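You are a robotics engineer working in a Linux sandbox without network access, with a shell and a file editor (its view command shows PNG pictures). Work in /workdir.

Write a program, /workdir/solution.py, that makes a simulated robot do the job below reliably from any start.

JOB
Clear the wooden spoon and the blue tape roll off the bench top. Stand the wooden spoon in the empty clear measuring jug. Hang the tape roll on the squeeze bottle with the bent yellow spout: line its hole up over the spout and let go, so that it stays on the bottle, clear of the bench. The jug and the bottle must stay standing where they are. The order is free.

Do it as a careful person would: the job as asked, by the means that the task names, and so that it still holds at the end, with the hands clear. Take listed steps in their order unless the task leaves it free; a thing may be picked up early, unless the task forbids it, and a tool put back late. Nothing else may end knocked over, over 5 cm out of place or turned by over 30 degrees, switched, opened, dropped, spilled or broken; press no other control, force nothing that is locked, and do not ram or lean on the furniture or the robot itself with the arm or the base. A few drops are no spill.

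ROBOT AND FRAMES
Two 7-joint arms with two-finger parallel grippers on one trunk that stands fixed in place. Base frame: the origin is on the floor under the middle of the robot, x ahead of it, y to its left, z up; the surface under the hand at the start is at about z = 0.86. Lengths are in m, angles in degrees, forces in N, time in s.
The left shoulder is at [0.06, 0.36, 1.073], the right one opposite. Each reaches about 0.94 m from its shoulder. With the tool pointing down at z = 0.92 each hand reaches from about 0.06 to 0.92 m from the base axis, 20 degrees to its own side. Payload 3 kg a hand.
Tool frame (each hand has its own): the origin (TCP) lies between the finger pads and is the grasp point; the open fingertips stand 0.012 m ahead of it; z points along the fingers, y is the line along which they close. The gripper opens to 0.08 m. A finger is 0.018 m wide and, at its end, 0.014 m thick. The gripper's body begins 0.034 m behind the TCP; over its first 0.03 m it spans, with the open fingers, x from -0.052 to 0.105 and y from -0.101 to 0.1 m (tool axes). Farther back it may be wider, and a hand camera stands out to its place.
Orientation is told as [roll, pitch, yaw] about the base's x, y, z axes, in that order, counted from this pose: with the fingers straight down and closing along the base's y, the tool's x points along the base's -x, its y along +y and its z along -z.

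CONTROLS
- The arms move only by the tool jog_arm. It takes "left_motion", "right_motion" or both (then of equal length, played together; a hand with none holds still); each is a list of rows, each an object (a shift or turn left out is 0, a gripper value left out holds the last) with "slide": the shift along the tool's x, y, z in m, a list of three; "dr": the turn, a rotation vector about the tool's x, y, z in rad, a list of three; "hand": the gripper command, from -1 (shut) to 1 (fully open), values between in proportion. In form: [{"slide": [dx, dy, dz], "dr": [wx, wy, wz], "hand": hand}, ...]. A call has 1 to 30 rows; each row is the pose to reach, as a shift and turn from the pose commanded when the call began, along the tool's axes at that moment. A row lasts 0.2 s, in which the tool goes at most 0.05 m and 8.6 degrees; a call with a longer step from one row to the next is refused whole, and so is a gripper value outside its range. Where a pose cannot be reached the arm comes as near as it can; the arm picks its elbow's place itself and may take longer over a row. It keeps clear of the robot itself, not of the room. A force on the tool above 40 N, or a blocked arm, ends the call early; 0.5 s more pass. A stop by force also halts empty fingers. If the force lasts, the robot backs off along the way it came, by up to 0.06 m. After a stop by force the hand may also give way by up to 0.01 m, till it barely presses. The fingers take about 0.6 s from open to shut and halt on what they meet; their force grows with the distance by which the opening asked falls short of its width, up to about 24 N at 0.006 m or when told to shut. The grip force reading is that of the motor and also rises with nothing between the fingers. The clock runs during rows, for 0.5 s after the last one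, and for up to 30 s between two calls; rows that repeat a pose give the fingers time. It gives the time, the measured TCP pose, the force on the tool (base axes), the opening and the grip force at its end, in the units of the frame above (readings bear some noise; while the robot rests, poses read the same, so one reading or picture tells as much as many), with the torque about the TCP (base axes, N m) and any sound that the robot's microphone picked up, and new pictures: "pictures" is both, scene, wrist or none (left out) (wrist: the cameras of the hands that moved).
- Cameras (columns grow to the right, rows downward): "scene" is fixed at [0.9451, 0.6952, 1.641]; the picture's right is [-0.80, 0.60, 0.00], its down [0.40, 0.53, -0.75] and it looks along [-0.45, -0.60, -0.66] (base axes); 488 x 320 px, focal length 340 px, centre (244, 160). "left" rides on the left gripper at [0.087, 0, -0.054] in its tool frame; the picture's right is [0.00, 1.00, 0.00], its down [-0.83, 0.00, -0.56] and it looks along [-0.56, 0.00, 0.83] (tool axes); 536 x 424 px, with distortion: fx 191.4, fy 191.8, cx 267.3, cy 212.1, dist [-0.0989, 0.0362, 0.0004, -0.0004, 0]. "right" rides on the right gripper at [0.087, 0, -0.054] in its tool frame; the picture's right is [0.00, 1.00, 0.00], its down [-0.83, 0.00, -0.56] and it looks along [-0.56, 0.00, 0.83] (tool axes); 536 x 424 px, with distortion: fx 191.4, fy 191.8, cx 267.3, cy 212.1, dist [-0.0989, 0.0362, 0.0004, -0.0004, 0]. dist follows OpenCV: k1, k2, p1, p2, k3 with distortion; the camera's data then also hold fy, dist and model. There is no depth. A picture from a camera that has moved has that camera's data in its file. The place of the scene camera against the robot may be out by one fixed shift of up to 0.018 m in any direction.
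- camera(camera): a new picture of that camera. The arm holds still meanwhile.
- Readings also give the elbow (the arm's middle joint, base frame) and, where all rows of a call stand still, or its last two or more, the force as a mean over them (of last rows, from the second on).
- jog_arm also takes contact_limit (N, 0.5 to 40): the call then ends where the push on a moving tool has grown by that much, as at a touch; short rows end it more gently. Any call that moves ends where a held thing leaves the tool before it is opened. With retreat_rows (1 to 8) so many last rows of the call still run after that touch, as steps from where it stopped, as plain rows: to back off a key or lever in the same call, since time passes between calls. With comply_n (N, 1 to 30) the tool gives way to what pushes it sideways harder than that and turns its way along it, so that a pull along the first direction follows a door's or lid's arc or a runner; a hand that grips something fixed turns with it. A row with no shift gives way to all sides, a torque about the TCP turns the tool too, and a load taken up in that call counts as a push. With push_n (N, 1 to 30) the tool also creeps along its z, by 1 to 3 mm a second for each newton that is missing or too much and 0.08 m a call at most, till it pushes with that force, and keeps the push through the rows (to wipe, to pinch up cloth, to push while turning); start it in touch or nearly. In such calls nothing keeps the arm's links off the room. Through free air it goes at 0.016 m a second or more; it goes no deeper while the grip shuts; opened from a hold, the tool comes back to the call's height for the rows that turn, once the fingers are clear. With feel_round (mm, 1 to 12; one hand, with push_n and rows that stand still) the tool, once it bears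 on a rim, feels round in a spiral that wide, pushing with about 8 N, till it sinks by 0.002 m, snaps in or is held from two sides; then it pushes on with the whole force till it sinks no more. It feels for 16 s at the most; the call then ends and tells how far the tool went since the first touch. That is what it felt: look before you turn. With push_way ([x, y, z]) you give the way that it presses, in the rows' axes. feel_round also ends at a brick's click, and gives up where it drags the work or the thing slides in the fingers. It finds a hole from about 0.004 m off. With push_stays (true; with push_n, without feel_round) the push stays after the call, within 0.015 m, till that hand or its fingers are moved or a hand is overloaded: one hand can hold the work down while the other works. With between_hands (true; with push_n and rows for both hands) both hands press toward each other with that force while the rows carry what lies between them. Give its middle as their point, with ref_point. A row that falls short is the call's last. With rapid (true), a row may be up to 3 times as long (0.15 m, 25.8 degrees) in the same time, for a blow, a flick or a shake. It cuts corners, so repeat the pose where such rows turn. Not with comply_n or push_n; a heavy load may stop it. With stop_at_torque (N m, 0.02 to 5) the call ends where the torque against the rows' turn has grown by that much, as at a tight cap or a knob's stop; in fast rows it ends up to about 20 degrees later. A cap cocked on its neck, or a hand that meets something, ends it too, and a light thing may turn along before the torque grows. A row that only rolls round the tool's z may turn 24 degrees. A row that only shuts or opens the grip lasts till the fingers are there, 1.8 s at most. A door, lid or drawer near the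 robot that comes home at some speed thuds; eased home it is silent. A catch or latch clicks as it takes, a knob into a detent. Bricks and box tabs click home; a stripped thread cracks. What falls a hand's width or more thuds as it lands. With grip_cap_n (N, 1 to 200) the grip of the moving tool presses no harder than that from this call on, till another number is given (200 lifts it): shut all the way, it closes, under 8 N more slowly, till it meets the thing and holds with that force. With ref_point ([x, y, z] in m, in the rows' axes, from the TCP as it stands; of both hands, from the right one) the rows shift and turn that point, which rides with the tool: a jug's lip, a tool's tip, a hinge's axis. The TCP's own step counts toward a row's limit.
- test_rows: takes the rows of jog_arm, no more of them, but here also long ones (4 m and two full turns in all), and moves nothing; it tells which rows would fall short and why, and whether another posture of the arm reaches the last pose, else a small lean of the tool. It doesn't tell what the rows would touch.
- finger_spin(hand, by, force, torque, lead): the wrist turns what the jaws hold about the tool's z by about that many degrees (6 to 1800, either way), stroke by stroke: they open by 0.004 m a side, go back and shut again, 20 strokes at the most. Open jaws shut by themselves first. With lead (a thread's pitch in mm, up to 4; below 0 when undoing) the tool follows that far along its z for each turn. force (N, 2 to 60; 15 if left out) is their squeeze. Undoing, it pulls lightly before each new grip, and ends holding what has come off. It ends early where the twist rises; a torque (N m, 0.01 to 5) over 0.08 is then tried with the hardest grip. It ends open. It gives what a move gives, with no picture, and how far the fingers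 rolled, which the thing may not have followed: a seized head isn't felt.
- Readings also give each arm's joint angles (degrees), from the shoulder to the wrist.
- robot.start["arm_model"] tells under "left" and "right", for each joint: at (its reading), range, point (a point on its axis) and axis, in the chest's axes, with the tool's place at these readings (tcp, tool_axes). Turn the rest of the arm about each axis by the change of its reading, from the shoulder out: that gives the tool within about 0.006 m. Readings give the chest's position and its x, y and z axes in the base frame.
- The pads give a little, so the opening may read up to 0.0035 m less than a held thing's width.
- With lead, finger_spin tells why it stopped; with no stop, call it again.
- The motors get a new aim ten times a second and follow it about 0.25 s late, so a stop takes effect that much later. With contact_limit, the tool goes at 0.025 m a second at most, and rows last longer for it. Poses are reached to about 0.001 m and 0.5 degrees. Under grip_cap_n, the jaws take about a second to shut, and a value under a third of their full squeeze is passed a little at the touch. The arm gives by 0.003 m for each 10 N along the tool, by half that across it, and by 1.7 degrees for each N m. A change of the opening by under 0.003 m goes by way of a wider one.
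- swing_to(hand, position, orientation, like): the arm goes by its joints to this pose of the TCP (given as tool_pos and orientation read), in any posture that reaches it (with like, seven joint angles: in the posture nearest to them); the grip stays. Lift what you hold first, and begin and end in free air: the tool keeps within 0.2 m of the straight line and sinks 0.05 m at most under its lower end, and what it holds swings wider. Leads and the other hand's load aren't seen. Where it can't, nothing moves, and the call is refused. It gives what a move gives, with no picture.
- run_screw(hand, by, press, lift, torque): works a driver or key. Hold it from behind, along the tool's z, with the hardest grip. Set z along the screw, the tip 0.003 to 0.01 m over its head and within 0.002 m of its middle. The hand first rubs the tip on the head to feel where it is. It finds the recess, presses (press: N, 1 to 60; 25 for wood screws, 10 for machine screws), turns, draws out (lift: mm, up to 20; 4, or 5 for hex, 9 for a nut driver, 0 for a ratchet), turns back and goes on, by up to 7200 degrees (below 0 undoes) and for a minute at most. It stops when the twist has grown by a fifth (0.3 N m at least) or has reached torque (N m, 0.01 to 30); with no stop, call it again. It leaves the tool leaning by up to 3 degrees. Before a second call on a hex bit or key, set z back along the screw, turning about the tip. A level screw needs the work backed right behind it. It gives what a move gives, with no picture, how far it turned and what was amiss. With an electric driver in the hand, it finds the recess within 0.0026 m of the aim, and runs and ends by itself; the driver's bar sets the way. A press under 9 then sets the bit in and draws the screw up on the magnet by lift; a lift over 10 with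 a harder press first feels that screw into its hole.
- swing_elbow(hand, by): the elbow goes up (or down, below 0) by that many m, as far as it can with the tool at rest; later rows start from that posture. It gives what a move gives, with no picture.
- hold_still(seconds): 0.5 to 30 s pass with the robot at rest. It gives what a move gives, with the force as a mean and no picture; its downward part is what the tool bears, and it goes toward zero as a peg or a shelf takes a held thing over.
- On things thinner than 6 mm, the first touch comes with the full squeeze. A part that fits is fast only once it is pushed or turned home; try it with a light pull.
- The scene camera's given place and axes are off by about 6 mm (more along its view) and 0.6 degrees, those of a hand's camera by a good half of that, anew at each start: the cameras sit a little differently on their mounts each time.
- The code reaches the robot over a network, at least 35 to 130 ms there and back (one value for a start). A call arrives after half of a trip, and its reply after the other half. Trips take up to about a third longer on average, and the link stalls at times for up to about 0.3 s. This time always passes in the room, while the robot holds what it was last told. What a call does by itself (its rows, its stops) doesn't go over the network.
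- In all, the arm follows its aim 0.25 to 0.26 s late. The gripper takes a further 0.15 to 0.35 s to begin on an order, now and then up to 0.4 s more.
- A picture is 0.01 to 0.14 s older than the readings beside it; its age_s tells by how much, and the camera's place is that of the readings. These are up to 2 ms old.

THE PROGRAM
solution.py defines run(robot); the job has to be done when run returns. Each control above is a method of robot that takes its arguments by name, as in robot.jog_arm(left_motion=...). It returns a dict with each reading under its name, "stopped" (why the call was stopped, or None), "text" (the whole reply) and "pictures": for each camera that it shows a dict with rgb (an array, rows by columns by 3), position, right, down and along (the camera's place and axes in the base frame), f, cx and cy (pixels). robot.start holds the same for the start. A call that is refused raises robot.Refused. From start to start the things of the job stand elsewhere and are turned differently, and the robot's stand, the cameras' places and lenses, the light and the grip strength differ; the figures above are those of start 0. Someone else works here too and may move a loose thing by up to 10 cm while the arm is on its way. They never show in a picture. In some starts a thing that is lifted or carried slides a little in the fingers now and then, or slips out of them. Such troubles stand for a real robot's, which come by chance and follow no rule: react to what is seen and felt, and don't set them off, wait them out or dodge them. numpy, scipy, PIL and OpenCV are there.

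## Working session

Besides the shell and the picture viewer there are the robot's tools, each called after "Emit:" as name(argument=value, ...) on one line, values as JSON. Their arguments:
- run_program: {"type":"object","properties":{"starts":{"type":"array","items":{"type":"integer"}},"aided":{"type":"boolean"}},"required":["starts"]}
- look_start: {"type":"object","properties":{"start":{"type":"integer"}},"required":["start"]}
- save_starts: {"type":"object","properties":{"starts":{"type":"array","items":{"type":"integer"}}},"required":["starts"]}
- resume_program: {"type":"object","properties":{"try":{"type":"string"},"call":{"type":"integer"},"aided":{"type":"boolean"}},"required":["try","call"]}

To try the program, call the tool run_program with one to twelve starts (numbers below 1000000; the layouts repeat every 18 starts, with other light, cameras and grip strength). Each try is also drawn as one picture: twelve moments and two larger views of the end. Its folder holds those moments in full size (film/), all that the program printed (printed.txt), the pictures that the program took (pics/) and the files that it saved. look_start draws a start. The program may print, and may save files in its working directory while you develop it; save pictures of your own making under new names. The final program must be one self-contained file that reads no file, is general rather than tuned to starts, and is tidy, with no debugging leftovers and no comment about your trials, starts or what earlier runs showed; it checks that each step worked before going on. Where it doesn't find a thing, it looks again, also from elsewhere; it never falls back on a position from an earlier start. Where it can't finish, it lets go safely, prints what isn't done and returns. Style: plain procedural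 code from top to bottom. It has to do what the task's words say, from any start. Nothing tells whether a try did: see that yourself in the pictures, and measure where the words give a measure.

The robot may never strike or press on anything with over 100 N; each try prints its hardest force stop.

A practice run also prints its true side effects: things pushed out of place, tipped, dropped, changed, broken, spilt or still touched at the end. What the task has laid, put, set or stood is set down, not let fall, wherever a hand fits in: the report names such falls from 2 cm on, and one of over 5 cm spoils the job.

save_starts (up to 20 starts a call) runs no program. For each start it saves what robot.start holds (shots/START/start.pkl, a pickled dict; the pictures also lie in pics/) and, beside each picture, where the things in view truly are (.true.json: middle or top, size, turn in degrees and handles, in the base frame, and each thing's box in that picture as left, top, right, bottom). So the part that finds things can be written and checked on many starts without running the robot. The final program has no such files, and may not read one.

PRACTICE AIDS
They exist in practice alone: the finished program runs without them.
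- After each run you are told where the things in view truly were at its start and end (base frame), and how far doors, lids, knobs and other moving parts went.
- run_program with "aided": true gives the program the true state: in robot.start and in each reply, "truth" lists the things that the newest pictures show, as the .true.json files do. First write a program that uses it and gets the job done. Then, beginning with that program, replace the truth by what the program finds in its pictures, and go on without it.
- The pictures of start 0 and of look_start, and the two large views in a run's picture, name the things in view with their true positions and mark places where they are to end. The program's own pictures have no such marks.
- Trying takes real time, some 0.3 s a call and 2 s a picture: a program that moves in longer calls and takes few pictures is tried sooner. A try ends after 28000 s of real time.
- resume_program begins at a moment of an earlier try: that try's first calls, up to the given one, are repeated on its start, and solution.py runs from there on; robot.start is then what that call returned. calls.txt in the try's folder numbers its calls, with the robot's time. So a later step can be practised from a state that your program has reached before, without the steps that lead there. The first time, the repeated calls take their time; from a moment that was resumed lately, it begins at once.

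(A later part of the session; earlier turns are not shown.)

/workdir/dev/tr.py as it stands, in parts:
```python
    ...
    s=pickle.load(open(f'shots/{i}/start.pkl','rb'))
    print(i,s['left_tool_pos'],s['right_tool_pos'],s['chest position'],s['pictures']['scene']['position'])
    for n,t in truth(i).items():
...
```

```bash
cd /workdir; cat > dev/base.py <<'E'
import pickle
import numpy as np
from scipy.spatial.transform import Rotation as Rot
R0=np.diag([-1.,1,-1])
CAMP=np.array([0.087,0,-0.054])
def rot(rpy): return Rot.from_euler('xyz',rpy,degrees=True).as_matrix()@R0
S={}
def pose(h): return np.array(S['r'][h+'_tool_pos']),rot(S['r'][h+'_orientation'])
def move(robot,h,p,R,hand=None,step=0.04,pics='none',**kw):
    for _ in range(3):
        p0,Ra=pose(h)
        d=Ra.T@(np.array(p)-p0); w=Rot.from_matrix(Ra.T@R).as_rotvec()
        n=max(1,int(np.ceil(max(np.linalg.norm(d)/step,np.linalg.norm(w)/0.14))))
        rows=[{'slide':list(map(float,d*k/n)),'dr':list(map(float,w*k/n))} for k in range(1,n+1)][:30]
        if hand is not None:
            for r in rows: r['hand']=hand
        S['r']=robot.jog_arm(**{h+'_motion':rows},**kw)
        if n<=30: break
    p0,Ra=pose(h)
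    print(h,'t',S['r']['t'],'err',np.round(p0-p,4),round(np.degrees(np.linalg.norm(Rot.from_matrix(Ra.T@R).as_rotvec())),1),S['r']['stopped'],S['r'][h+'_joint angles'],S['r'][h+'_wrist_force'],S['r'][h+'_gripper_width'])
    return S['r']
def shot(robot,cam,name):
    r=robot.camera(camera=cam)
    pickle.dump({k:v for k,v in r.items()},open(name+'.pkl','wb'))
    return r
def things(r): return {t['name']:t for t in r['truth']} if isinstance(r['truth'],list) else r['truth']
E
cat dev/base.py > solution.py; cat >> solution.py <<'E'
def run(robot):
    S['r']=robot.start
    print(robot.start['truth'])
    b=np.array([0.5775,0.185,0.86])
    # side views of the bottle
    for k,(cp,rpy) in enumerate([([0.42,0.18,1.12],[0,-20,0]),([0.40,0.18,1.05],[0,-35,0]),([0.577,0.185,1.25],[0,25,0]),([0.577,0.185,1.25],[0,25,90]),([0.60,0.416,1.05],[0,15,0])]):
        R=rot(rpy); p=np.array(cp)-R@CAMP
        if k in(2,4): move(robot,'left',[0.5,0.2 if k==2 else 0.4,1.22],rot([0,0,0]))
        r=move(robot,'left',p,R)
        r=shot(robot,'left',f'L{k}')
    print(r['text'])
    move(robot,'left',[0.5,0.4,1.25],rot([0,0,0]))
    for k,(cp,rpy) in enumerate([([0.55,-0.19,1.15],[0,10,0]),([0.58,-0.42,1.2],[0,15,0]),([0.5,-0.42,1.12],[0,0,0]),([0.44,-0.42,1.05],[0,-25,0])]):
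        R=rot(rpy); p=np.array(cp)-R@CAMP
        r=move(robot,'right',p,R)
        r=shot(robot,'right',f'R{k}')
    shot(robot,'scene','S')
    print(robot.test_rows(right_motion=[{'slide':[0,0,-0.1]},{'slide':[-0.6,0,-0.1]}]))
E
```

```text
(no output)
```

Emit:
run_program(starts=[0], aided=true)

```text
start 0: the program ran to its end; ended at 24 s after 23 calls; force stops 0; side effects: none; picture: runs/003_start0/film.png
truly, at the start (base frame, m): wooden spoon middle [0.586, -0.191, 0.868], turned 11.0 degrees; cloudy jug top [0.621, -0.419, 0.864], turned -107.0 degrees; masking tape roll middle [0.638, 0.416, 0.869], turned -83.0 degrees; wash bottle middle [0.575, 0.171, 0.965], turned 80.0 degrees; cloudy measuring jug middle [0.625, -0.406, 0.915], turned -107.0 degrees; upright clamp handle middle [0.907, 0.069, 1.062], slid to 0.0 (shut 0.0, open -0.043)
truly, at the end (base frame, m): wooden spoon middle [0.586, -0.191, 0.868], turned 11.0 degrees; masking tape roll middle [0.638, 0.416, 0.869], turned -83.0 degrees; wash bottle middle [0.575, 0.171, 0.965], turned 80.0 degrees; cloudy measuring jug middle [0.625, -0.406, 0.915], turned -107.0 degrees; upper belt switch middle [0.797, -0.529, 0.92], turned to 0.0 degrees (shut -50.0, open 50.0); lower belt switch middle [0.797, -0.59, 0.92], turned to 0.0 degrees (shut -50.0, open 50.0); belt speed switch middle [0.797, -0.651, 0.92], turned to -45.0 degrees (shut -45.0, open 45.0); right clamp middle [0.868, -0.273, 0.816], turned 98.0 degrees
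truly, parts that move: upright clamp handle slides from 0 (shut) to -43 (open) mm: 0 at the start, 0 to 0 on the way, 0 at the end; upright clamp screw turns from 0 (shut) to 3700 (open) degrees: 7.3 at the start, 7.3 to 7.3 on the way, 7.3 at the end; upright clamp pad slides from -58 (shut) to 42 (open) mm: 0.1 at the start, 0.1 to 0.1 on the way, 0.1 at the end; dispenser trigger turns from 0 (shut) to 8 (open) degrees: -0 at the start, -0 to -0 on the way, -0 at the end; upper belt switch turns from -50 (shut) to 50 (open) degrees: 0 at the start, 0 to 0 on the way, 0 at the end; lower belt switch turns from -50 (shut) to 50 (open) degrees: 0 at the start, 0 to 0 on the way, 0 at the end; belt speed switch turns from -45 (shut) to 45 (open) degrees: -45 at the start, -45 to -45 on the way, -45 at the end
 0.0018] 0.3 None [5.2, 25.2, -11.9, 96.0, 3.8, 74.1, -8.0] [0.5, -0.9, 0.5] 0.0799
taken
left t 16.9 err [ 0.0016 -0.003  -0.0016] 0.3 None [10.0, -21.2, -11.9, 114.3, -4.2, 86.3, -0.6] [-0.3, 0.6, -1.1] 0.0799
right t 18.6 err [ 0.0001 -0.0004  0.0005] 0.3 None [10.0, 13.2, 6.5, 98.0, 1.3, 78.6, 16.2] [-1.1, 0.1, -0.4] 0.08
right t 20.5 err [ 0.0015  0.0008 -0.0002] 0.4 None [-3.3, 16.5, -2.4, 86.4, -0.6, 91.8, -5.7] [0.1, 0.3, -0.4] 0.08
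right t 21.8 err [-0.0005 -0.0011  0.0006] 0.2 None [-3.7, -2.6, -2.8, 122.2, -0.1, 60.6, -6.6] [-0.4, -0.4, 0.8] 0.08
right t 23.3 err [-0.0015 -0.0003 -0.0012] 0.0 None [-2.6, -17.1, -4.8, 151.7, 5.1, 20.5, -11.9] [0.3, -0.1, 0.5] 0.08
{'stopped': None, 'text': 'right hand would fall short: row 2 (row 2: the arm is stretched; short by 0.218 m and 0.0 degrees; no clear posture reaches the last pose from here)', 'right hand would fall short': 'row 2 (row 2: the arm is stretched; short by 0.218 m and 0.0 degrees; no clear posture reaches the last pose from here)', 'truth': [{'name': 'wooden spoon', 'centre': [0.586, -0.191, 0.868], 'size': [0.299, 0.048, 0.016], 'yaw': 11.0, 'tilt': 0, 'foot_top_z': [0.86, 0.876], 'handles': [[0.528, -0.202, 0.866]]}, {'name': 'masking tape roll', 'centre': [0.638, 0.416, 0.869], 'size': [0.12, 0.117, 0.019], 'yaw': -83.0, 'tilt': 0, 'foot_top_z': [0.86, 0.879]}, {'name': 'wash bottle', 'centre': [0.575, 0.171, 0.965], 'size': [0.103, 0.074, 0.209], 'yaw': 80.0, 'tilt': 0, 'foot_top_z': [0.86, 1.069]}, {'name': 'cloudy measuring jug', 'centre': [0.625, -0.406, 0.915], 'size': [0.169, 0.113, 0.11], 'yaw': -107.0, 'tilt': 0, 'foot_top_z': [0.86, 0.97], 'handles': [[0.647, -0.336, 0.928]]}, {'name': 'upper belt switch', 'centre': [0.797, -0.529, 0.92], 'handles': [[0.797, -0.529, 0.928]], 'moves': 'turns', 'axis': [0.0, 0.0, -1.0], 'pivot': [0.797, -0.529, 0.911], 'now': 0.0, 'shut_open': [-50.0, 50.0]}, {'name': 'lower belt switch', 'centre': [0.797, -0.59, 0.92], 'handles': [[0.797, -0.59, 0.928]], 'moves': 'turns', 'axis': [0.0, 0.0, -1.0], 'pivot': [0.797, -0.59, 0.911], 'now': 0.0, 'shut_open': [-50.0, 50.0]}, {'name': 'belt speed switch', 'centre': [0.797, -0.651, 0.92], 'handles': [[0.797, -0.651, 0.928]], 'moves': 'turns', 'axis': [0.0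, 0.0, -1.0], 'pivot': [0.797, -0.651, 0.911], 'now': -45.0, 'shut_open': [-45.0, 45.0]}, {'name': 'right clamp', 'centre': [0.868, -0.273, 0.816], 'size': [0.028, 0.118, 0.19], 'yaw': 98.0, 'tilt': 180, 'foot_top_z': [0.721, 0.911]}], 'pictures': {}}
```

```bash
cd /workdir; ls runs/003_start0 runs/003_start0/*/; head -c 3000 runs/003_start0/printed.txt | tail -c 2000; head -8 runs/003_start0/calls.txt | cut -c1-300; python3 -c "
import pickle,numpy as np,cv2
ims=[]
for n,c in [('L0','left'),('L1','left'),('L2','left'),('L3','left'),('L4','left'),('R0','right'),('R1','right'),('R2','right'),('R3','right')]:
    r=pickle.load(open(f'runs/003_start0/{n}.pkl','rb'))
    ims.append(r['pictures'][c]['rgb'])
M=np.vstack([np.hstack(ims[r*3:r*3+3]) for r in range(3)])
cv2.imwrite('dev/a.png',M[...,::-1])
"
```

```text
runs/003_start0:
L0.pkl
L1.pkl
L2.pkl
L3.pkl
L4.pkl
R0.pkl
R1.pkl
R2.pkl
R3.pkl
S.pkl
calls.txt
film
film.png
pics
printed.txt
solution.py

runs/003_start0/film/:
00_0s.png
01_0s.png
02_6s.png
03_6s.png
04_12s.png
05_12s.png
06_19s.png
07_19s.png
08_23s.png
09_23s.png
10_24s.png
11_24s.png

runs/003_start0/pics/:
000_left.json
000_left.png
000_right.json
000_right.png
000_scene.json
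000_scene.png
002_left.json
002_left.png
004_left.json
004_left.png
008_left.json
008_left.png
010_left.json
010_left.png
014_left.json
014_left.png
018_right.json
018_right.png
020_right.json
020_right.png
022_right.json
022_right.png
024_right.json
024_right.png
025_scene.json
025_scene.png
1, -0.3, 0.8] 0.0799
left t 2.4 err [ 0.0009 -0.0002 -0.0019] 0.3 None [0.3, -22.4, 22.0, 155.6, -20.9, 13.3, 42.2] [0.7, -0.1, 0.2] 0.0799
left t 4.2 err [-0.0029 -0.0008 -0.0009] 0.4 None [13.9, -17.2, 5.5, 115.3, 1.3, 81.9, 18.7] [-0.9, 0.5, -0.1] 0.0799
left t 5.9 err [0.0005 0.0014 0.0015] 0.3 None [11.7, 27.3, 3.8, 64.1, 5.3, 113.0, 16.5] [-0.1, 0.4, 0.4] 0.0799
left t 9.2 err [ 0.0016  0.0004 -0.0009] 0.3 None [7.8, -7.4, -2.8, 116.0, 26.1, 70.7, 86.5] [-0.1, -0.6, -0.7] 0.0799
left t 12.2 err [ 0.0001 -0.0003 -0.0014] 0.1 None [8.0, -21.7, -10.8, 119.2, -4.0, 82.3, -1.7] [0.0, 0.5, -0.7] 0.0799
left t 14.4 err [-0.0015  0.0007  0.0018] 0.3 None [5.2, 25.2, -11.9, 96.0, 3.8, 74.1, -8.0] [0.5, -0.9, 0.5] 0.0799
taken
left t 16.9 err [ 0.0016 -0.003  -0.0016] 0.3 None [10.0, -21.2, -11.9, 114.3, -4.2, 86.3, -0.6] [-0.3, 0.6, -1.1] 0.0799
right t 18.6 err [ 0.0001 -0.0004  0.0005] 0.3 None [10.0, 13.2, 6.5, 98.0, 1.3, 78.6, 16.2] [-1.1, 0.1, -0.4] 0.08
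right t 20.5 err [ 0.0015  0.0008 -0.0002] 0.4 None [-3.3, 16.5, -2.4, 86.4, -0.6, 91.8, -5.7] [0.1, 0.3, -0.4] 0.08
right t 21.8 err [-0.0005 -0.0011  0.0006] 0.2 None [-3.7, -2.6, -2.8, 122.2, -0.1, 60.6, -6.6] [-0.4, -0.4, 0.8] 0.08
right t 23.3 err [-0.0015 -0.0003 -0.0012] 0.0 None [-2.6, -17.1, -4.8, 151.7, 5.1, 20.5, -11.9] [0.3, -0.1, 0.5] 0.08
{'stopped': None, 'text': 'right hand would fall short: row 2 (row 2: the arm is stretched; short by 0.218 m and 0.0 degrees; no clear posture reaches the last pose from here)', 'right hand would fall short': 'row 2 (row 2: the arm is stretched; short by 0.218 m and 0.0 degrees; no clear posture reaches the last pose from here)', 'truth': [{'name': 'wooden spoon', 'centre': [0.586, -0.191, 0.868], 'size': [0.299, 0.048, 0.016], 'yaw': 11.0, 'tilt': 0, 'foot_top_z': [0.86, 0.876], 'handles': [[0.528, -0.202, 0.866]]}, {'name': 'masking tape roll', 'centre': [0.638, 0.416, 0.869], 'size': [0.12, 0.117, 0.019], 'yaw': -83.0, 'tilt': 0, 'foot_top_z': [0.86, 0.879]}, {'n1 1.4 s jog_arm
2 1.4 s camera
3 2.4 s jog_arm
4 2.5 s camera
5 4.2 s jog_arm
6 5.9 s jog_arm
7 6.0 s camera
8 9.2 s jog_arm
```

View /workdir/dev/a.png

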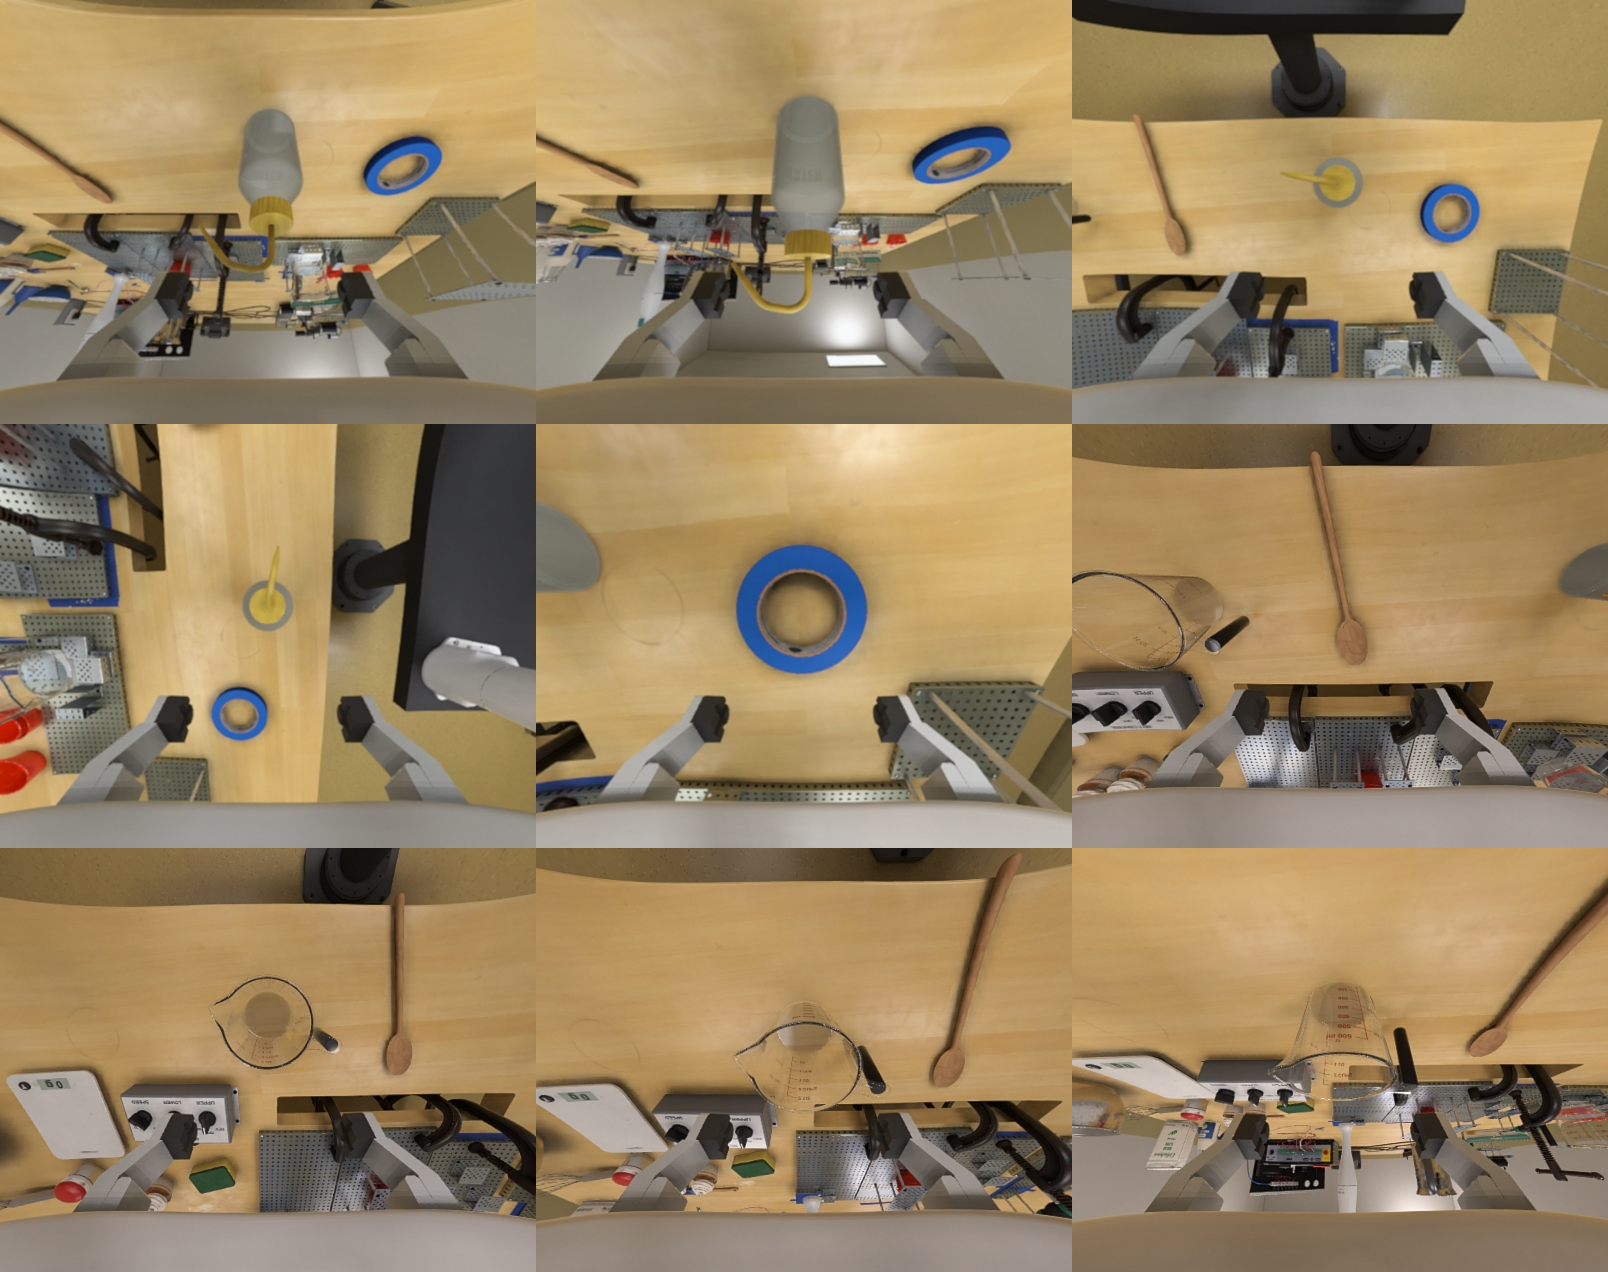

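```bash
cd /workdir; cat > dev/geo.py <<'E'
import numpy as np,cv2,pickle
def project(c,P):
    P=np.asarray(P,float)-c['position']
    z=P@c['along']; zz=np.where(z>1e-3,z,1e-3)
    x=P@c['right']/zz; y=P@c['down']/zz
    if 'dist' in c:
        k1,k2,p1,p2,k3=c['dist']; r2=x*x+y*y; g=1+k1*r2+k2*r2*r2+k3*r2**3
        x,y=x*g+2*p1*x*y+p2*(r2+2*x*x),y*g+p1*(r2+2*y*y)+2*p2*x*y
    return np.stack([c['f']*x+c['cx'],c.get('fy',c['f'])*y+c['cy']],-1)
def rect(c,o,ex,ey,xr,yr,res,grid=0.01):
    xs=np.arange(xr[0],xr[1],res);ys=np.arange(yr[1],yr[0],-res)
    P=np.array(o)+xs[None,:,None]*np.array(ex)+ys[:,None,None]*np.array(ey)
    uv=project(c,P).astype(np.float32)
    im=cv2.remap(np.ascontiguousarray(c['rgb']),uv[...,0],uv[...,1],cv2.INTER_CUBIC)
    if grid:
        ov=im.copy()
        for g in np.arange(np.ceil(xr[0]/grid),xr[1]/grid):
            u=int(round((g*grid-xr[0])/res)); cv2.line(ov,(u,0),(u,len(ys)),(255,0,0) if g%5==0 else (255,255,255),1)
            if g%2==0: cv2.putText(im,str(int(round(g*grid*1000))),(u-10,12),0,0.4,(0,0,0),1)
        for g in np.arange(np.ceil(yr[0]/grid),yr[1]/grid):
            v=int(round((yr[1]-g*grid)/res)); cv2.line(ov,(0,v),(len(xs),v),(255,0,0) if g%5==0 else (255,255,255),1)
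            if g%2==0: cv2.putText(im,str(int(round(g*grid*1000))),(0,v+4),0,0.4,(0,0,0),1)
        im=cv2.addWeighted(im,0.75,ov,0.25,0)
    return im
def load(f,c): return pickle.load(open(f,'rb'))['pictures'][c]
def save(f,im): cv2.imwrite(f,np.ascontiguousarray(im[...,::-1]))
def hcat(ims):
    h=max(i.shape[0] for i in ims)
    return np.hstack([np.pad(i,((0,h-i.shape[0]),(0,4),(0,0))) for i in ims])
def vcat(ims):
    w=max(i.shape[1] for i in ims)
    return np.vstack([np.pad(i,((0,4),(0,w-i.shape[1]),(0,0))) for i in ims])
E
cat > dev/t1.py <<'E'
from geo import *
d='runs/003_start0/'
a=np.radians(260); e=np.array([np.cos(a),np.sin(a),0]); b=np.array([0.575,0.171,0.86])-0.0145*e
i1=rect(load(d+'L1.pkl','left'),b,e,[0,0,1],(-0.06,0.09),(-0.01,0.23),0.0003)
i2=rect(load(d+'L0.pkl','left'),b,e,[0,0,1],(-0.06,0.09),(-0.01,0.23),0.0003)
i3=rect(load(d+'L4.pkl','left'),[0.638,0.416,0.879],[1,0,0],[0,1,0],(-0.07,0.07),(-0.07,0.07),0.00035)
i4=rect(load(d+'L2.pkl','left'),b+[0,0,0.11],e,np.cross([0,0,1],e),(-0.06,0.08),(-0.07,0.07),0.00035)
save('dev/a.png',hcat([i1,i2,vcat([i3,i4])]))
E
PYTHONPATH=dev python3 dev/t1.py
```

```text
Traceback (most recent call last):
  File "/workdir/dev/t1.py", line 1, in <module>
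    from geo import *
  File "/workdir/dev/geo.py", line 1, in <module>
    import numpy as np,cv2,pickle
ModuleNotFoundError: No module named 'cv2'
```

View /workdir/dev/a.png

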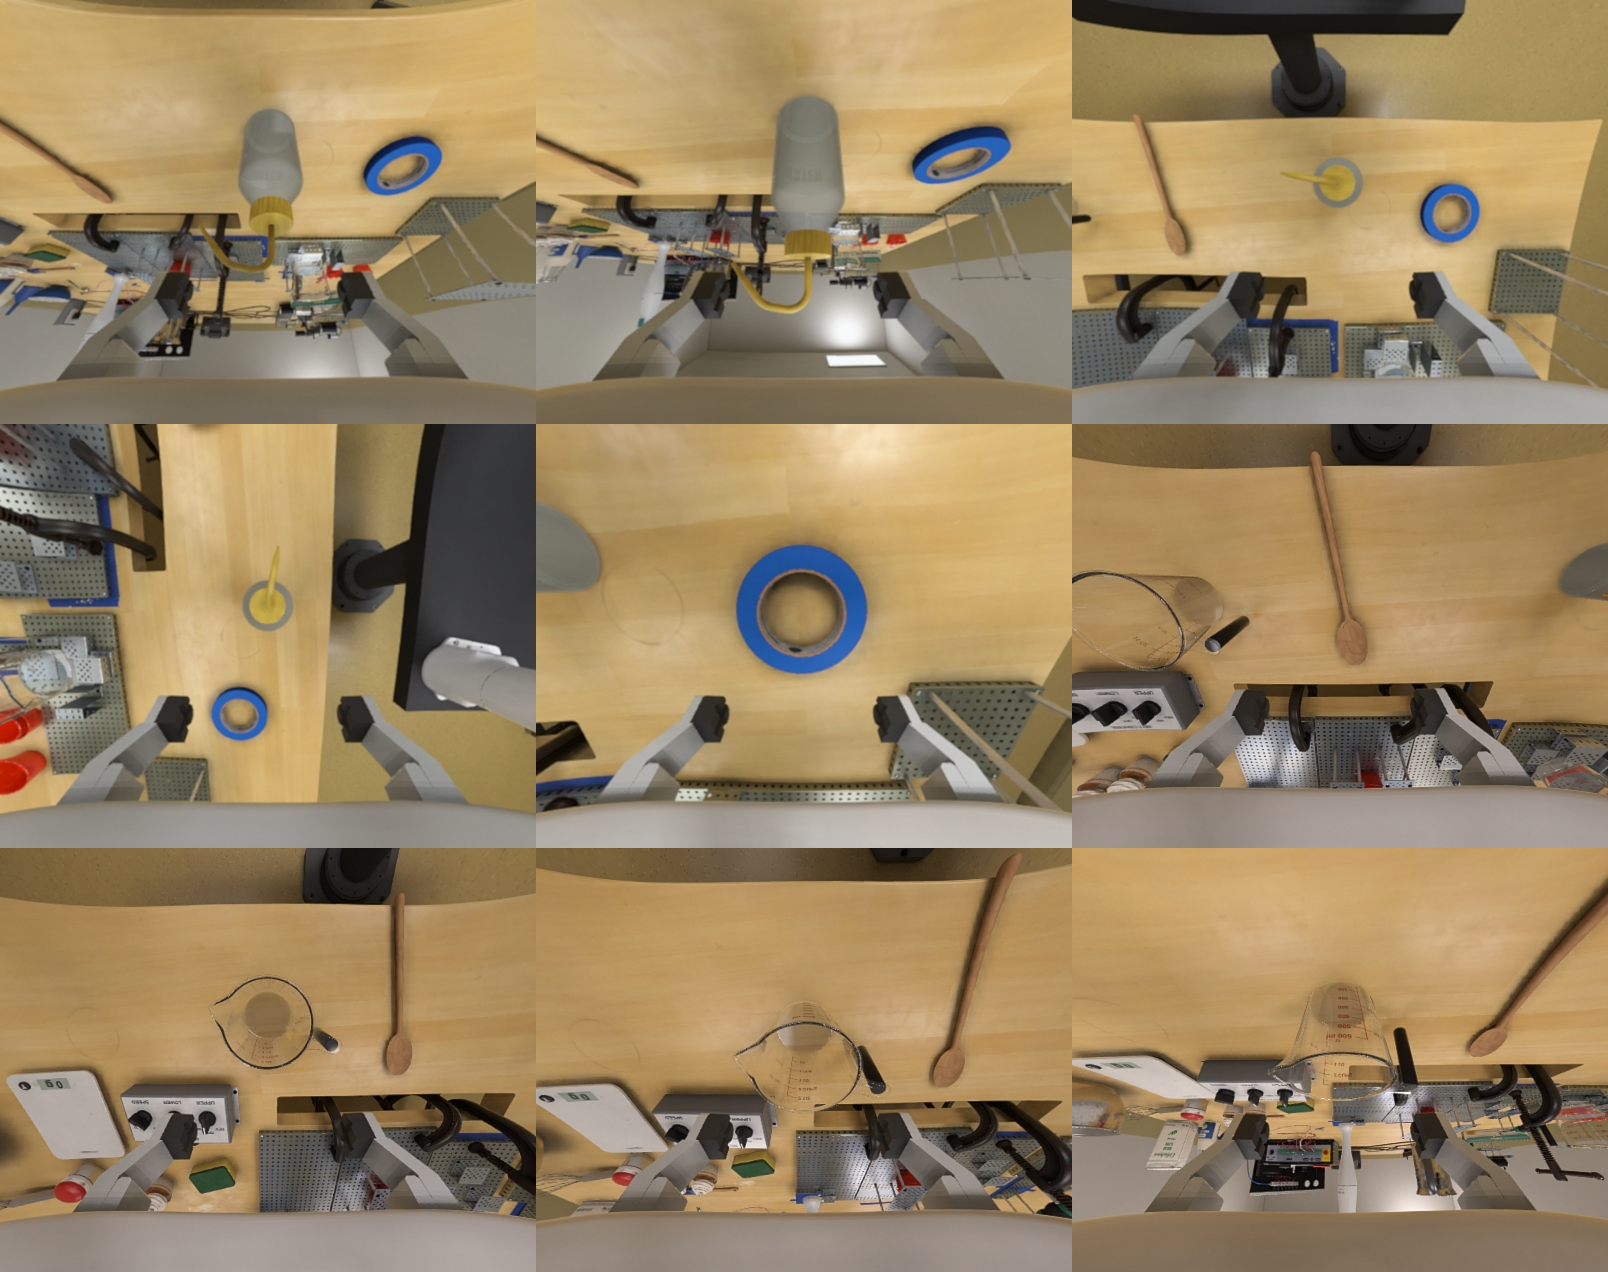

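```bash
cd /workdir; python3 dev/t1.py && echo ok
```

```text
ok
```

View /workdir/dev/a.png

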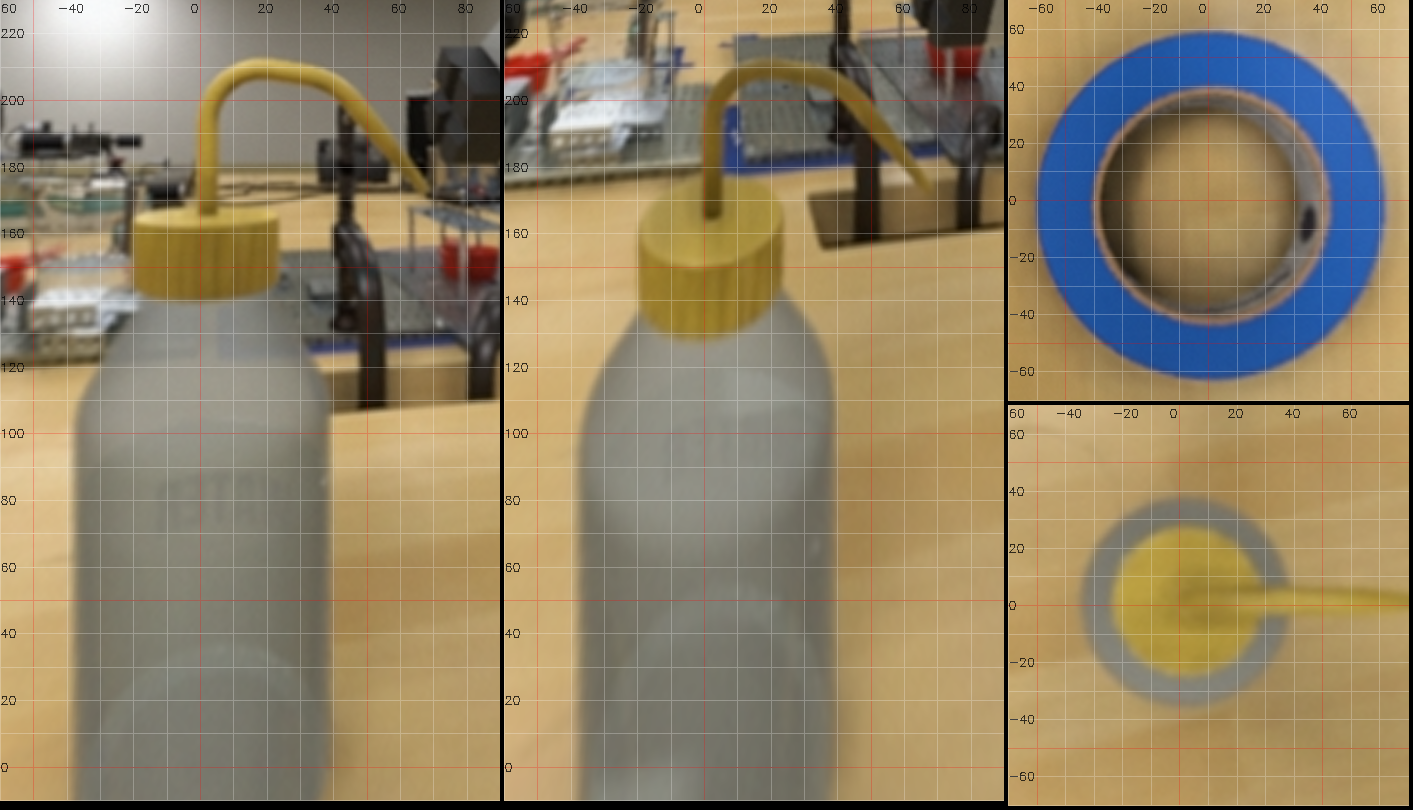

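```bash
cd /workdir; cat > dev/t1.py <<'E'
from geo import *
from base import rot
d='runs/003_start0/'
r=pickle.load(open(d+'L4.pkl','rb')); R=rot(r['left_orientation']); p=np.array(r['left_tool_pos'])
print(R.T@(r['pictures']['left']['position']-p))
i1=rect(r['pictures']['left'],p+R[:,0]*0.009,R[:,1],-R[:,2],(-0.1,0.1),(-0.025,0.055),0.0003)
a=np.radians(-107); e=np.array([np.cos(a),np.sin(a),0]); n=np.cross([0,0,1],e); b=np.array([0.625,-0.406,0.86])
i2=rect(load(d+'R1.pkl','right'),b+[0,0,0.109],e,n,(-0.1,0.1),(-0.065,0.065),0.0003)
i3=rect(load(d+'R3.pkl','right'),b,e,[0,0,1],(-0.1,0.1),(-0.02,0.14),0.0003)
a=np.radians(11); e=np.array([np.cos(a),np.sin(a),0]); n=np.cross([0,0,1],e)
i4=rect(load(d+'R0.pkl','right'),[0.586,-0.191,0.868],e,n,(-0.165,0.165),(-0.035,0.035),0.00025)
save('dev/a.png',vcat([hcat([vcat([i1,i2]),i3]),i4]))
E
python3 dev/t1.py
```

```text
Traceback (most recent call last):
  File "/workdir/dev/t1.py", line 4, in <module>
    r=pickle.load(open(d+'L4.pkl','rb')); R=rot(r['left_orientation']); p=np.array(r['left_tool_pos'])
                                                ~^^^^^^^^^^^^^^^^^^^^
KeyError: 'left_orientation'
```

View /workdir/dev/a.png

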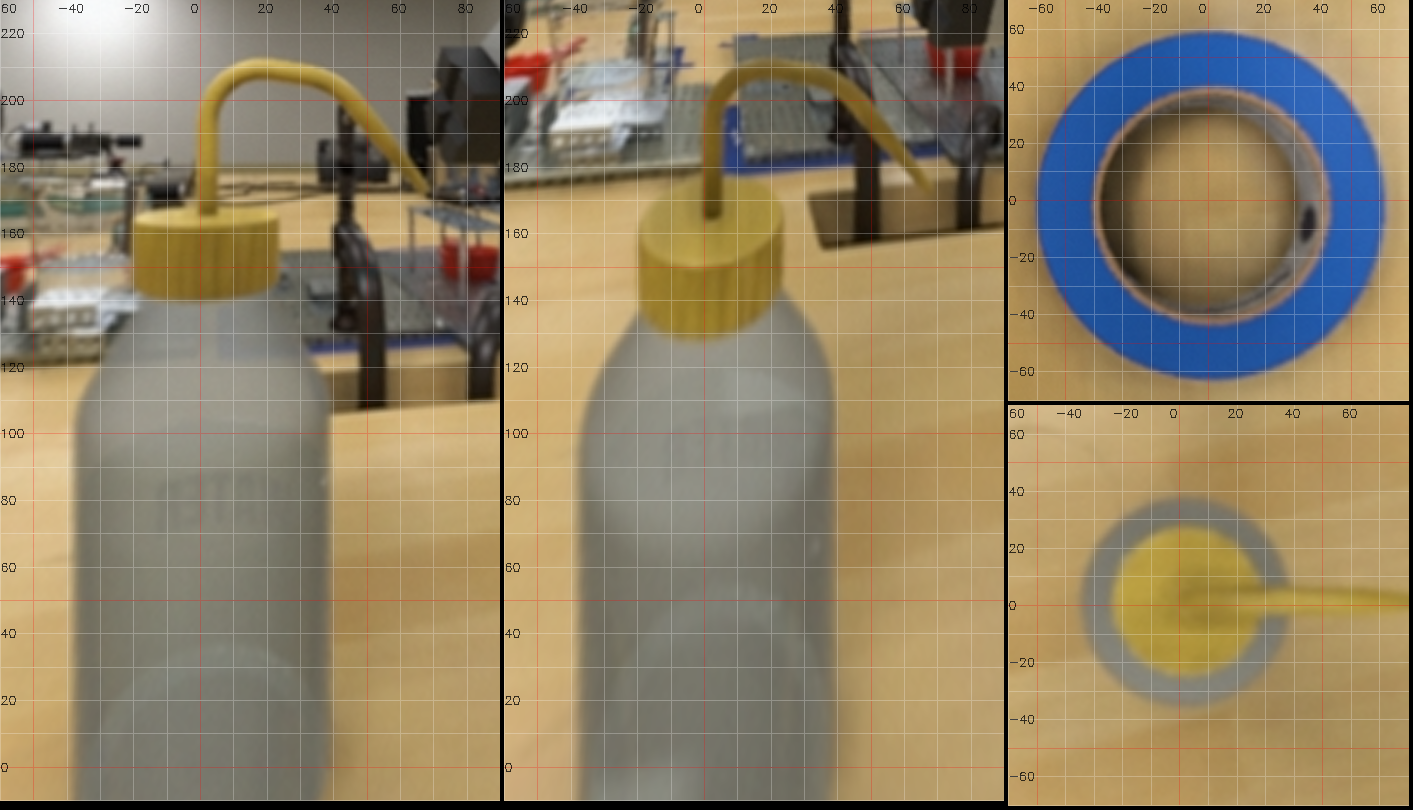

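```bash
cd /workdir; sed -i "s#d+'L4.pkl','rb'#'shots/4/start.pkl','rb'#" dev/t1.py; python3 dev/t1.py && echo ok
```

```text
[ 0.0868  0.0005 -0.0546]
ok
```

View /workdir/dev/a.png

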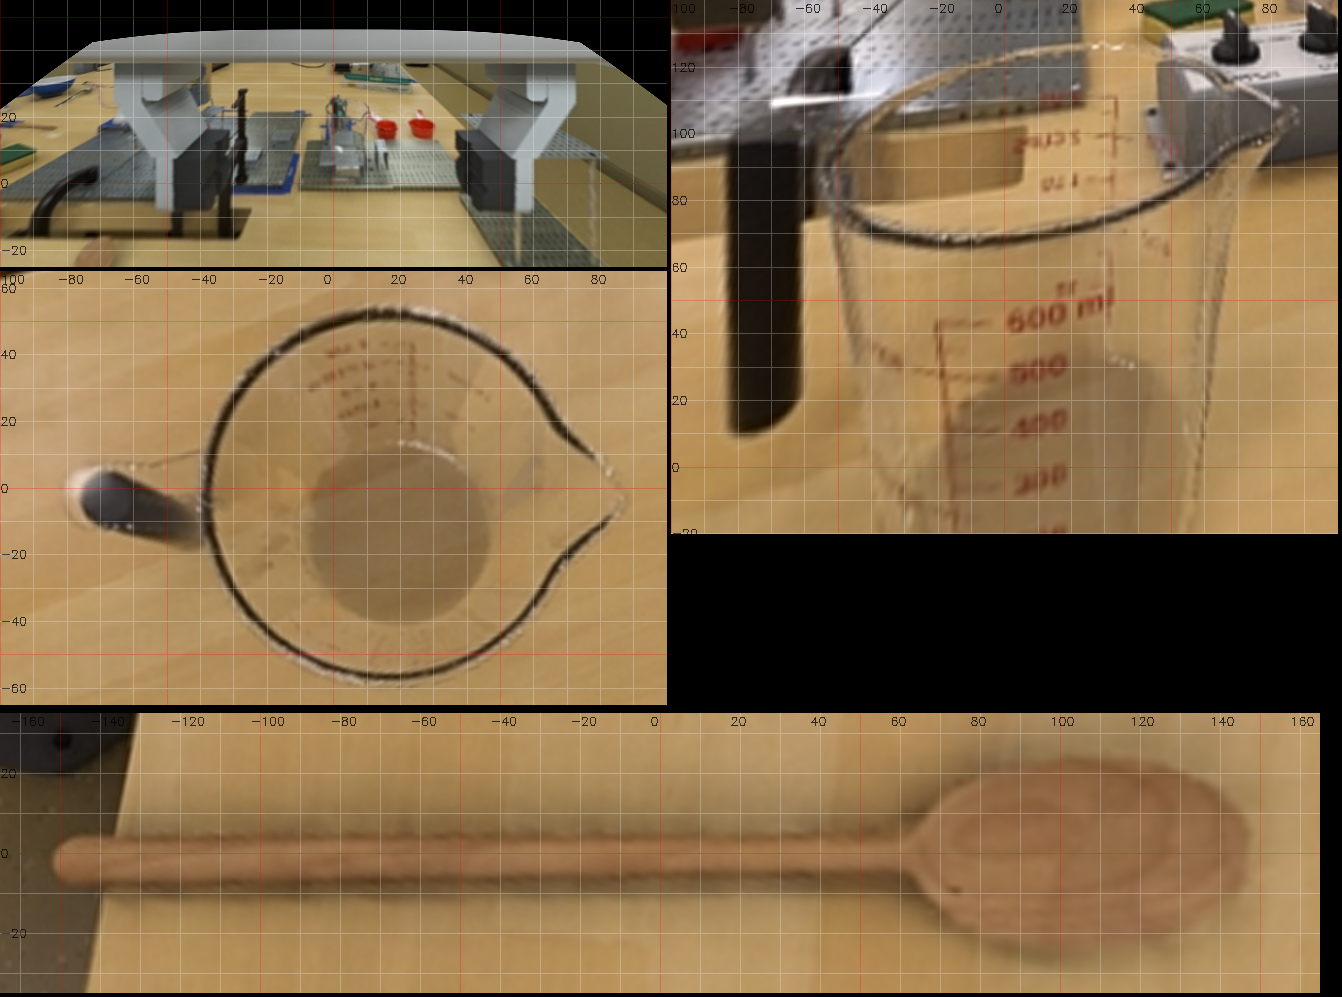

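```bash
cd /workdir; cat > dev/plan.py <<'E'
import numpy as np,heapq,sys
from scipy.spatial.transform import Rotation as Rot
SP=np.array([[0,.165],[0,.195],[.004,.204],[.015,.2085],[.030,.207],[.040,.202],[.050,.191],[.066,.172]])
def bottle_pts():
    P=[]
    for a,b in zip(SP[:-1],SP[1:]):
        n=max(2,int(np.linalg.norm(b-a)/0.003))
        for t in np.linspace(0,1,n,endpoint=False): q=a+(b-a)*t; P.append([q[0],0,q[1],0.003])
    P.append([.066,0,.172,.0015])
    prof=[(.01,.165),(.0215,.165),(.0215,.158),(.0215,.15),(.0215,.143),(.026,.134),(.030,.127),(.0335,.119),(.036,.111),(.037,.103),(.037,.09),(.037,.075),(.037,.06)]
    for r,z in prof:
        for a in np.arange(0,360,15): P.append([r*np.cos(np.radians(a)),r*np.sin(np.radians(a)),z,0])
    return np.array(P)
B=bottle_pts()
def box(q,lo,hi):
    d=np.maximum(np.array(lo)-q,q-np.array(hi))
    return np.linalg.norm(np.maximum(d,0),axis=-1)+np.minimum(d.max(-1),0)
def clear(c,R,phi,TZ=0.0065,parts=False,op=0.0):
    # c ring centre (...,3), R ring axes; finger at azimuth phi in ring frame
    q=(B[:,:3]-c[...,None,:])@R
    rr=np.hypot(q[...,0],q[...,1])
    d1=box(np.stack([rr,q[...,2]],-1),[.038,-.0095],[.060,.0095])
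    u=q[...,0]*np.cos(phi)+q[...,1]*np.sin(phi)-0.049; v=-q[...,0]*np.sin(phi)+q[...,1]*np.cos(phi); w=q[...,2]-TZ
    th=np.interp(w,[0.009,0.022],[0.014,0.027])
    au=np.abs(u)
    d=np.stack([np.maximum(0.011+op-au,au-0.011-op-th),np.abs(v)-0.0095,np.maximum(-0.012-w,w-0.04)],-1)
    d2=np.linalg.norm(np.maximum(d,0),axis=-1)+np.minimum(d.max(-1),0)
    d3=box(np.stack([u,v,w],-1),[-.101,-.06,.034],[.101,.06,.15])
    if parts: return [float((x-B[:,3]).min()) for x in (d1,d2,d3)]
    return (np.minimum(np.minimum(d1,d2),d3)-B[:,3]).min(-1)
def Ry(t): return Rot.from_euler('y',t,degrees=True).as_matrix()
if __name__=='__main__':
  xs=np.arange(-0.04,0.075,0.002); zs=np.arange(0.11,0.26,0.002); ts=np.arange(-60,65,5)
  for phi,yo in [(180,0),(150,-.002),(120,-.004),(90,-.004),(0,0)]:
    C=np.zeros((len(ts),len(xs),len(zs)))
    X,Z=np.meshgrid(xs,zs,indexing='ij'); c=np.stack([X,0*X+yo,Z],-1)
    for i,t in enumerate(ts): C[i]=clear(c,Ry(t),np.radians(phi))
    # widest path from above
    best=np.full(C.shape,-1.); s=(12,30,len(zs)-1); best[s]=C[s]; H=[(-C[s],s)]
    while H:
        b,n=heapq.heappop(H); b=-b
        if b<best[n]: continue
        for a in(-1,0,1):
         for bb in(-1,0,1):
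          for cc in(-1,0,1):
            m=(n[0]+a,n[1]+bb,n[2]+cc)
            if min(m)<0 or m[0]>=len(ts) or m[1]>=len(xs) or m[2]>=len(zs): continue
            v=min(b,C[m])
            if v>best[m] and v>0: best[m]=v; heapq.heappush(H,(-v,m))
    print('phi',phi)
    for lim in (0.001,0.004,0.006,0.008):
      out=[]
      for i,t in enumerate(ts):
        if t%15: continue
        # threaded: tip above ring plane
        n=Ry(t)[:,2]; thr=((np.array([.066,0,.172])-c)@n>0.0)&(np.abs(X)<0.035)
        ok=(best[i]>=lim)&thr
        if ok.any():
            k=np.argmin(np.where(ok,Z,9)); out.append((int(t),round(X.flat[k]*1000),round(Z.flat[k]*1000)))
      print('  clearance',lim,'lowest (tilt,x,z):',out)
E
time python3 dev/plan.py
```

```text
phi 180
  clearance 0.001 lowest (tilt,x,z): [(15, -2, 178), (30, 6, 180), (45, 8, 184), (60, 14, 188)]
  clearance 0.004 lowest (tilt,x,z): [(45, -34, 260), (60, -34, 260)]
  clearance 0.006 lowest (tilt,x,z): []
  clearance 0.008 lowest (tilt,x,z): []
phi 150
  clearance 0.001 lowest (tilt,x,z): [(15, -2, 178), (30, 6, 180), (45, 8, 184), (60, 16, 186)]
  clearance 0.004 lowest (tilt,x,z): [(45, -34, 260), (60, -34, 260)]
  clearance 0.006 lowest (tilt,x,z): []
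  clearance 0.008 lowest (tilt,x,z): []
phi 120
  clearance 0.001 lowest (tilt,x,z): [(15, -2, 178), (30, 6, 180), (45, 22, 180), (60, 26, 178)]
  clearance 0.004 lowest (tilt,x,z): [(15, -12, 188), (30, 6, 184), (45, 24, 182), (60, 24, 182)]
  clearance 0.006 lowest (tilt,x,z): [(15, -18, 192), (30, 6, 186), (45, 24, 184), (60, 24, 184)]
  clearance 0.008 lowest (tilt,x,z): []
phi 90
  clearance 0.001 lowest (tilt,x,z): [(15, 28, 170), (30, 24, 170), (45, 20, 172), (60, 22, 176)]
  clearance 0.004 lowest (tilt,x,z): [(15, -12, 188), (30, 22, 174), (45, 18, 178), (60, 22, 182)]
  clearance 0.006 lowest (tilt,x,z): [(15, -18, 192), (30, -8, 200), (45, 22, 184), (60, 26, 184)]
  clearance 0.008 lowest (tilt,x,z): []
phi 0
  clearance 0.001 lowest (tilt,x,z): []
  clearance 0.004 lowest (tilt,x,z): []
  clearance 0.006 lowest (tilt,x,z): []
  clearance 0.008 lowest (tilt,x,z): []
real	0m51.734s
user	0m46.501s
sys	0m5.262s
```

```bash
cd /workdir; cat > dev/exp1.py <<'E'
def Rz(a): return Rot.from_euler('z',a,degrees=True).as_matrix()
def Ry(a): return Rot.from_euler('y',a,degrees=True).as_matrix()
def grip(robot,h,w,n=2):
    S['r']=robot.jog_arm(**{h+'_motion':[{'hand':w/0.04-1}]*n})
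    print('grip',S['r'][h+'_gripper_width'],S['r'][h+'_grasp_force'],S['r'].get('sound'))
def tr(robot,names=('masking tape roll','wash bottle')):
    r=robot.camera(camera='scene'); T=things(r)
    for n in names: print('   ',T.get(n))
    return T
def run(robot):
    S['r']=robot.start; h='left'
    T=things(robot.start)
    b=T['wash bottle']; a=b['yaw']+180; F=Rz(a); ax=np.array(b['centre'])-0.0145*F[:,0]; ax[2]=0.86
    t=np.array(T['masking tape roll']['centre'])
    print('empty',robot.hold_still(seconds=3)['left_wrist_force'])
    R=rot([0,0,0])
    # ring centre lies at side*0.049 along tool y
    yaw=(a+180)%360; yaw=yaw if yaw<100 else yaw-360   # camera at the front
    side=1
    p=t-side*0.049*R[:,1]; p[2]=0.876
    move(robot,h,p+[0,0,0.1],R,hand=0.25)
    move(robot,h,p,R,step=0.02)
    grip(robot,h,0)
    move(robot,h,p+[0,0,0.3],R)
    r=robot.hold_still(seconds=3); print('held',r['left_wrist_force'],r['left_torque'])
    T=tr(robot); p0,Ra=pose(h); off=Ra.T@(np.array(T['masking tape roll']['centre'])-p0); print('off',off)
    Rh=rot([0,0,yaw])
    def go(x,z,tilt,**k):
        R=F@Ry(tilt)@F.T@Rh
        return move(robot,h,ax+F@[x,0,z]-R@off,R,**k)
    go(0.03,0.30,0)
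    go(0.030,0.24,25)
    go(0.028,0.20,25,step=0.01)
    for x,z,tl in PATH:
        go(x,z,tl,step=0.005); tr(robot)
    shot(robot,'left','A')
    grip(robot,h,0.032,3); tr(robot)
    p0,Ra=pose(h)
    move(robot,h,p0-Ra[:,2]*0.06,Ra,step=0.01); tr(robot)
    move(robot,h,p0+[0,0,0.15],Ra,hand=1)
    R=rot([0,-25,0]); move(robot,h,[0.5,0.2,1.25],rot([0,0,0]));move(robot,h,ax+[-0.2,0,0.22]-R@CAMP,R); shot(robot,'left','B'); tr(robot)
E
(cat dev/base.py; echo "PATH=[(0.026,0.185,25),(0.024,0.176,25)]"; cat dev/exp1.py) > solution.py
```

```text
(no output)
```

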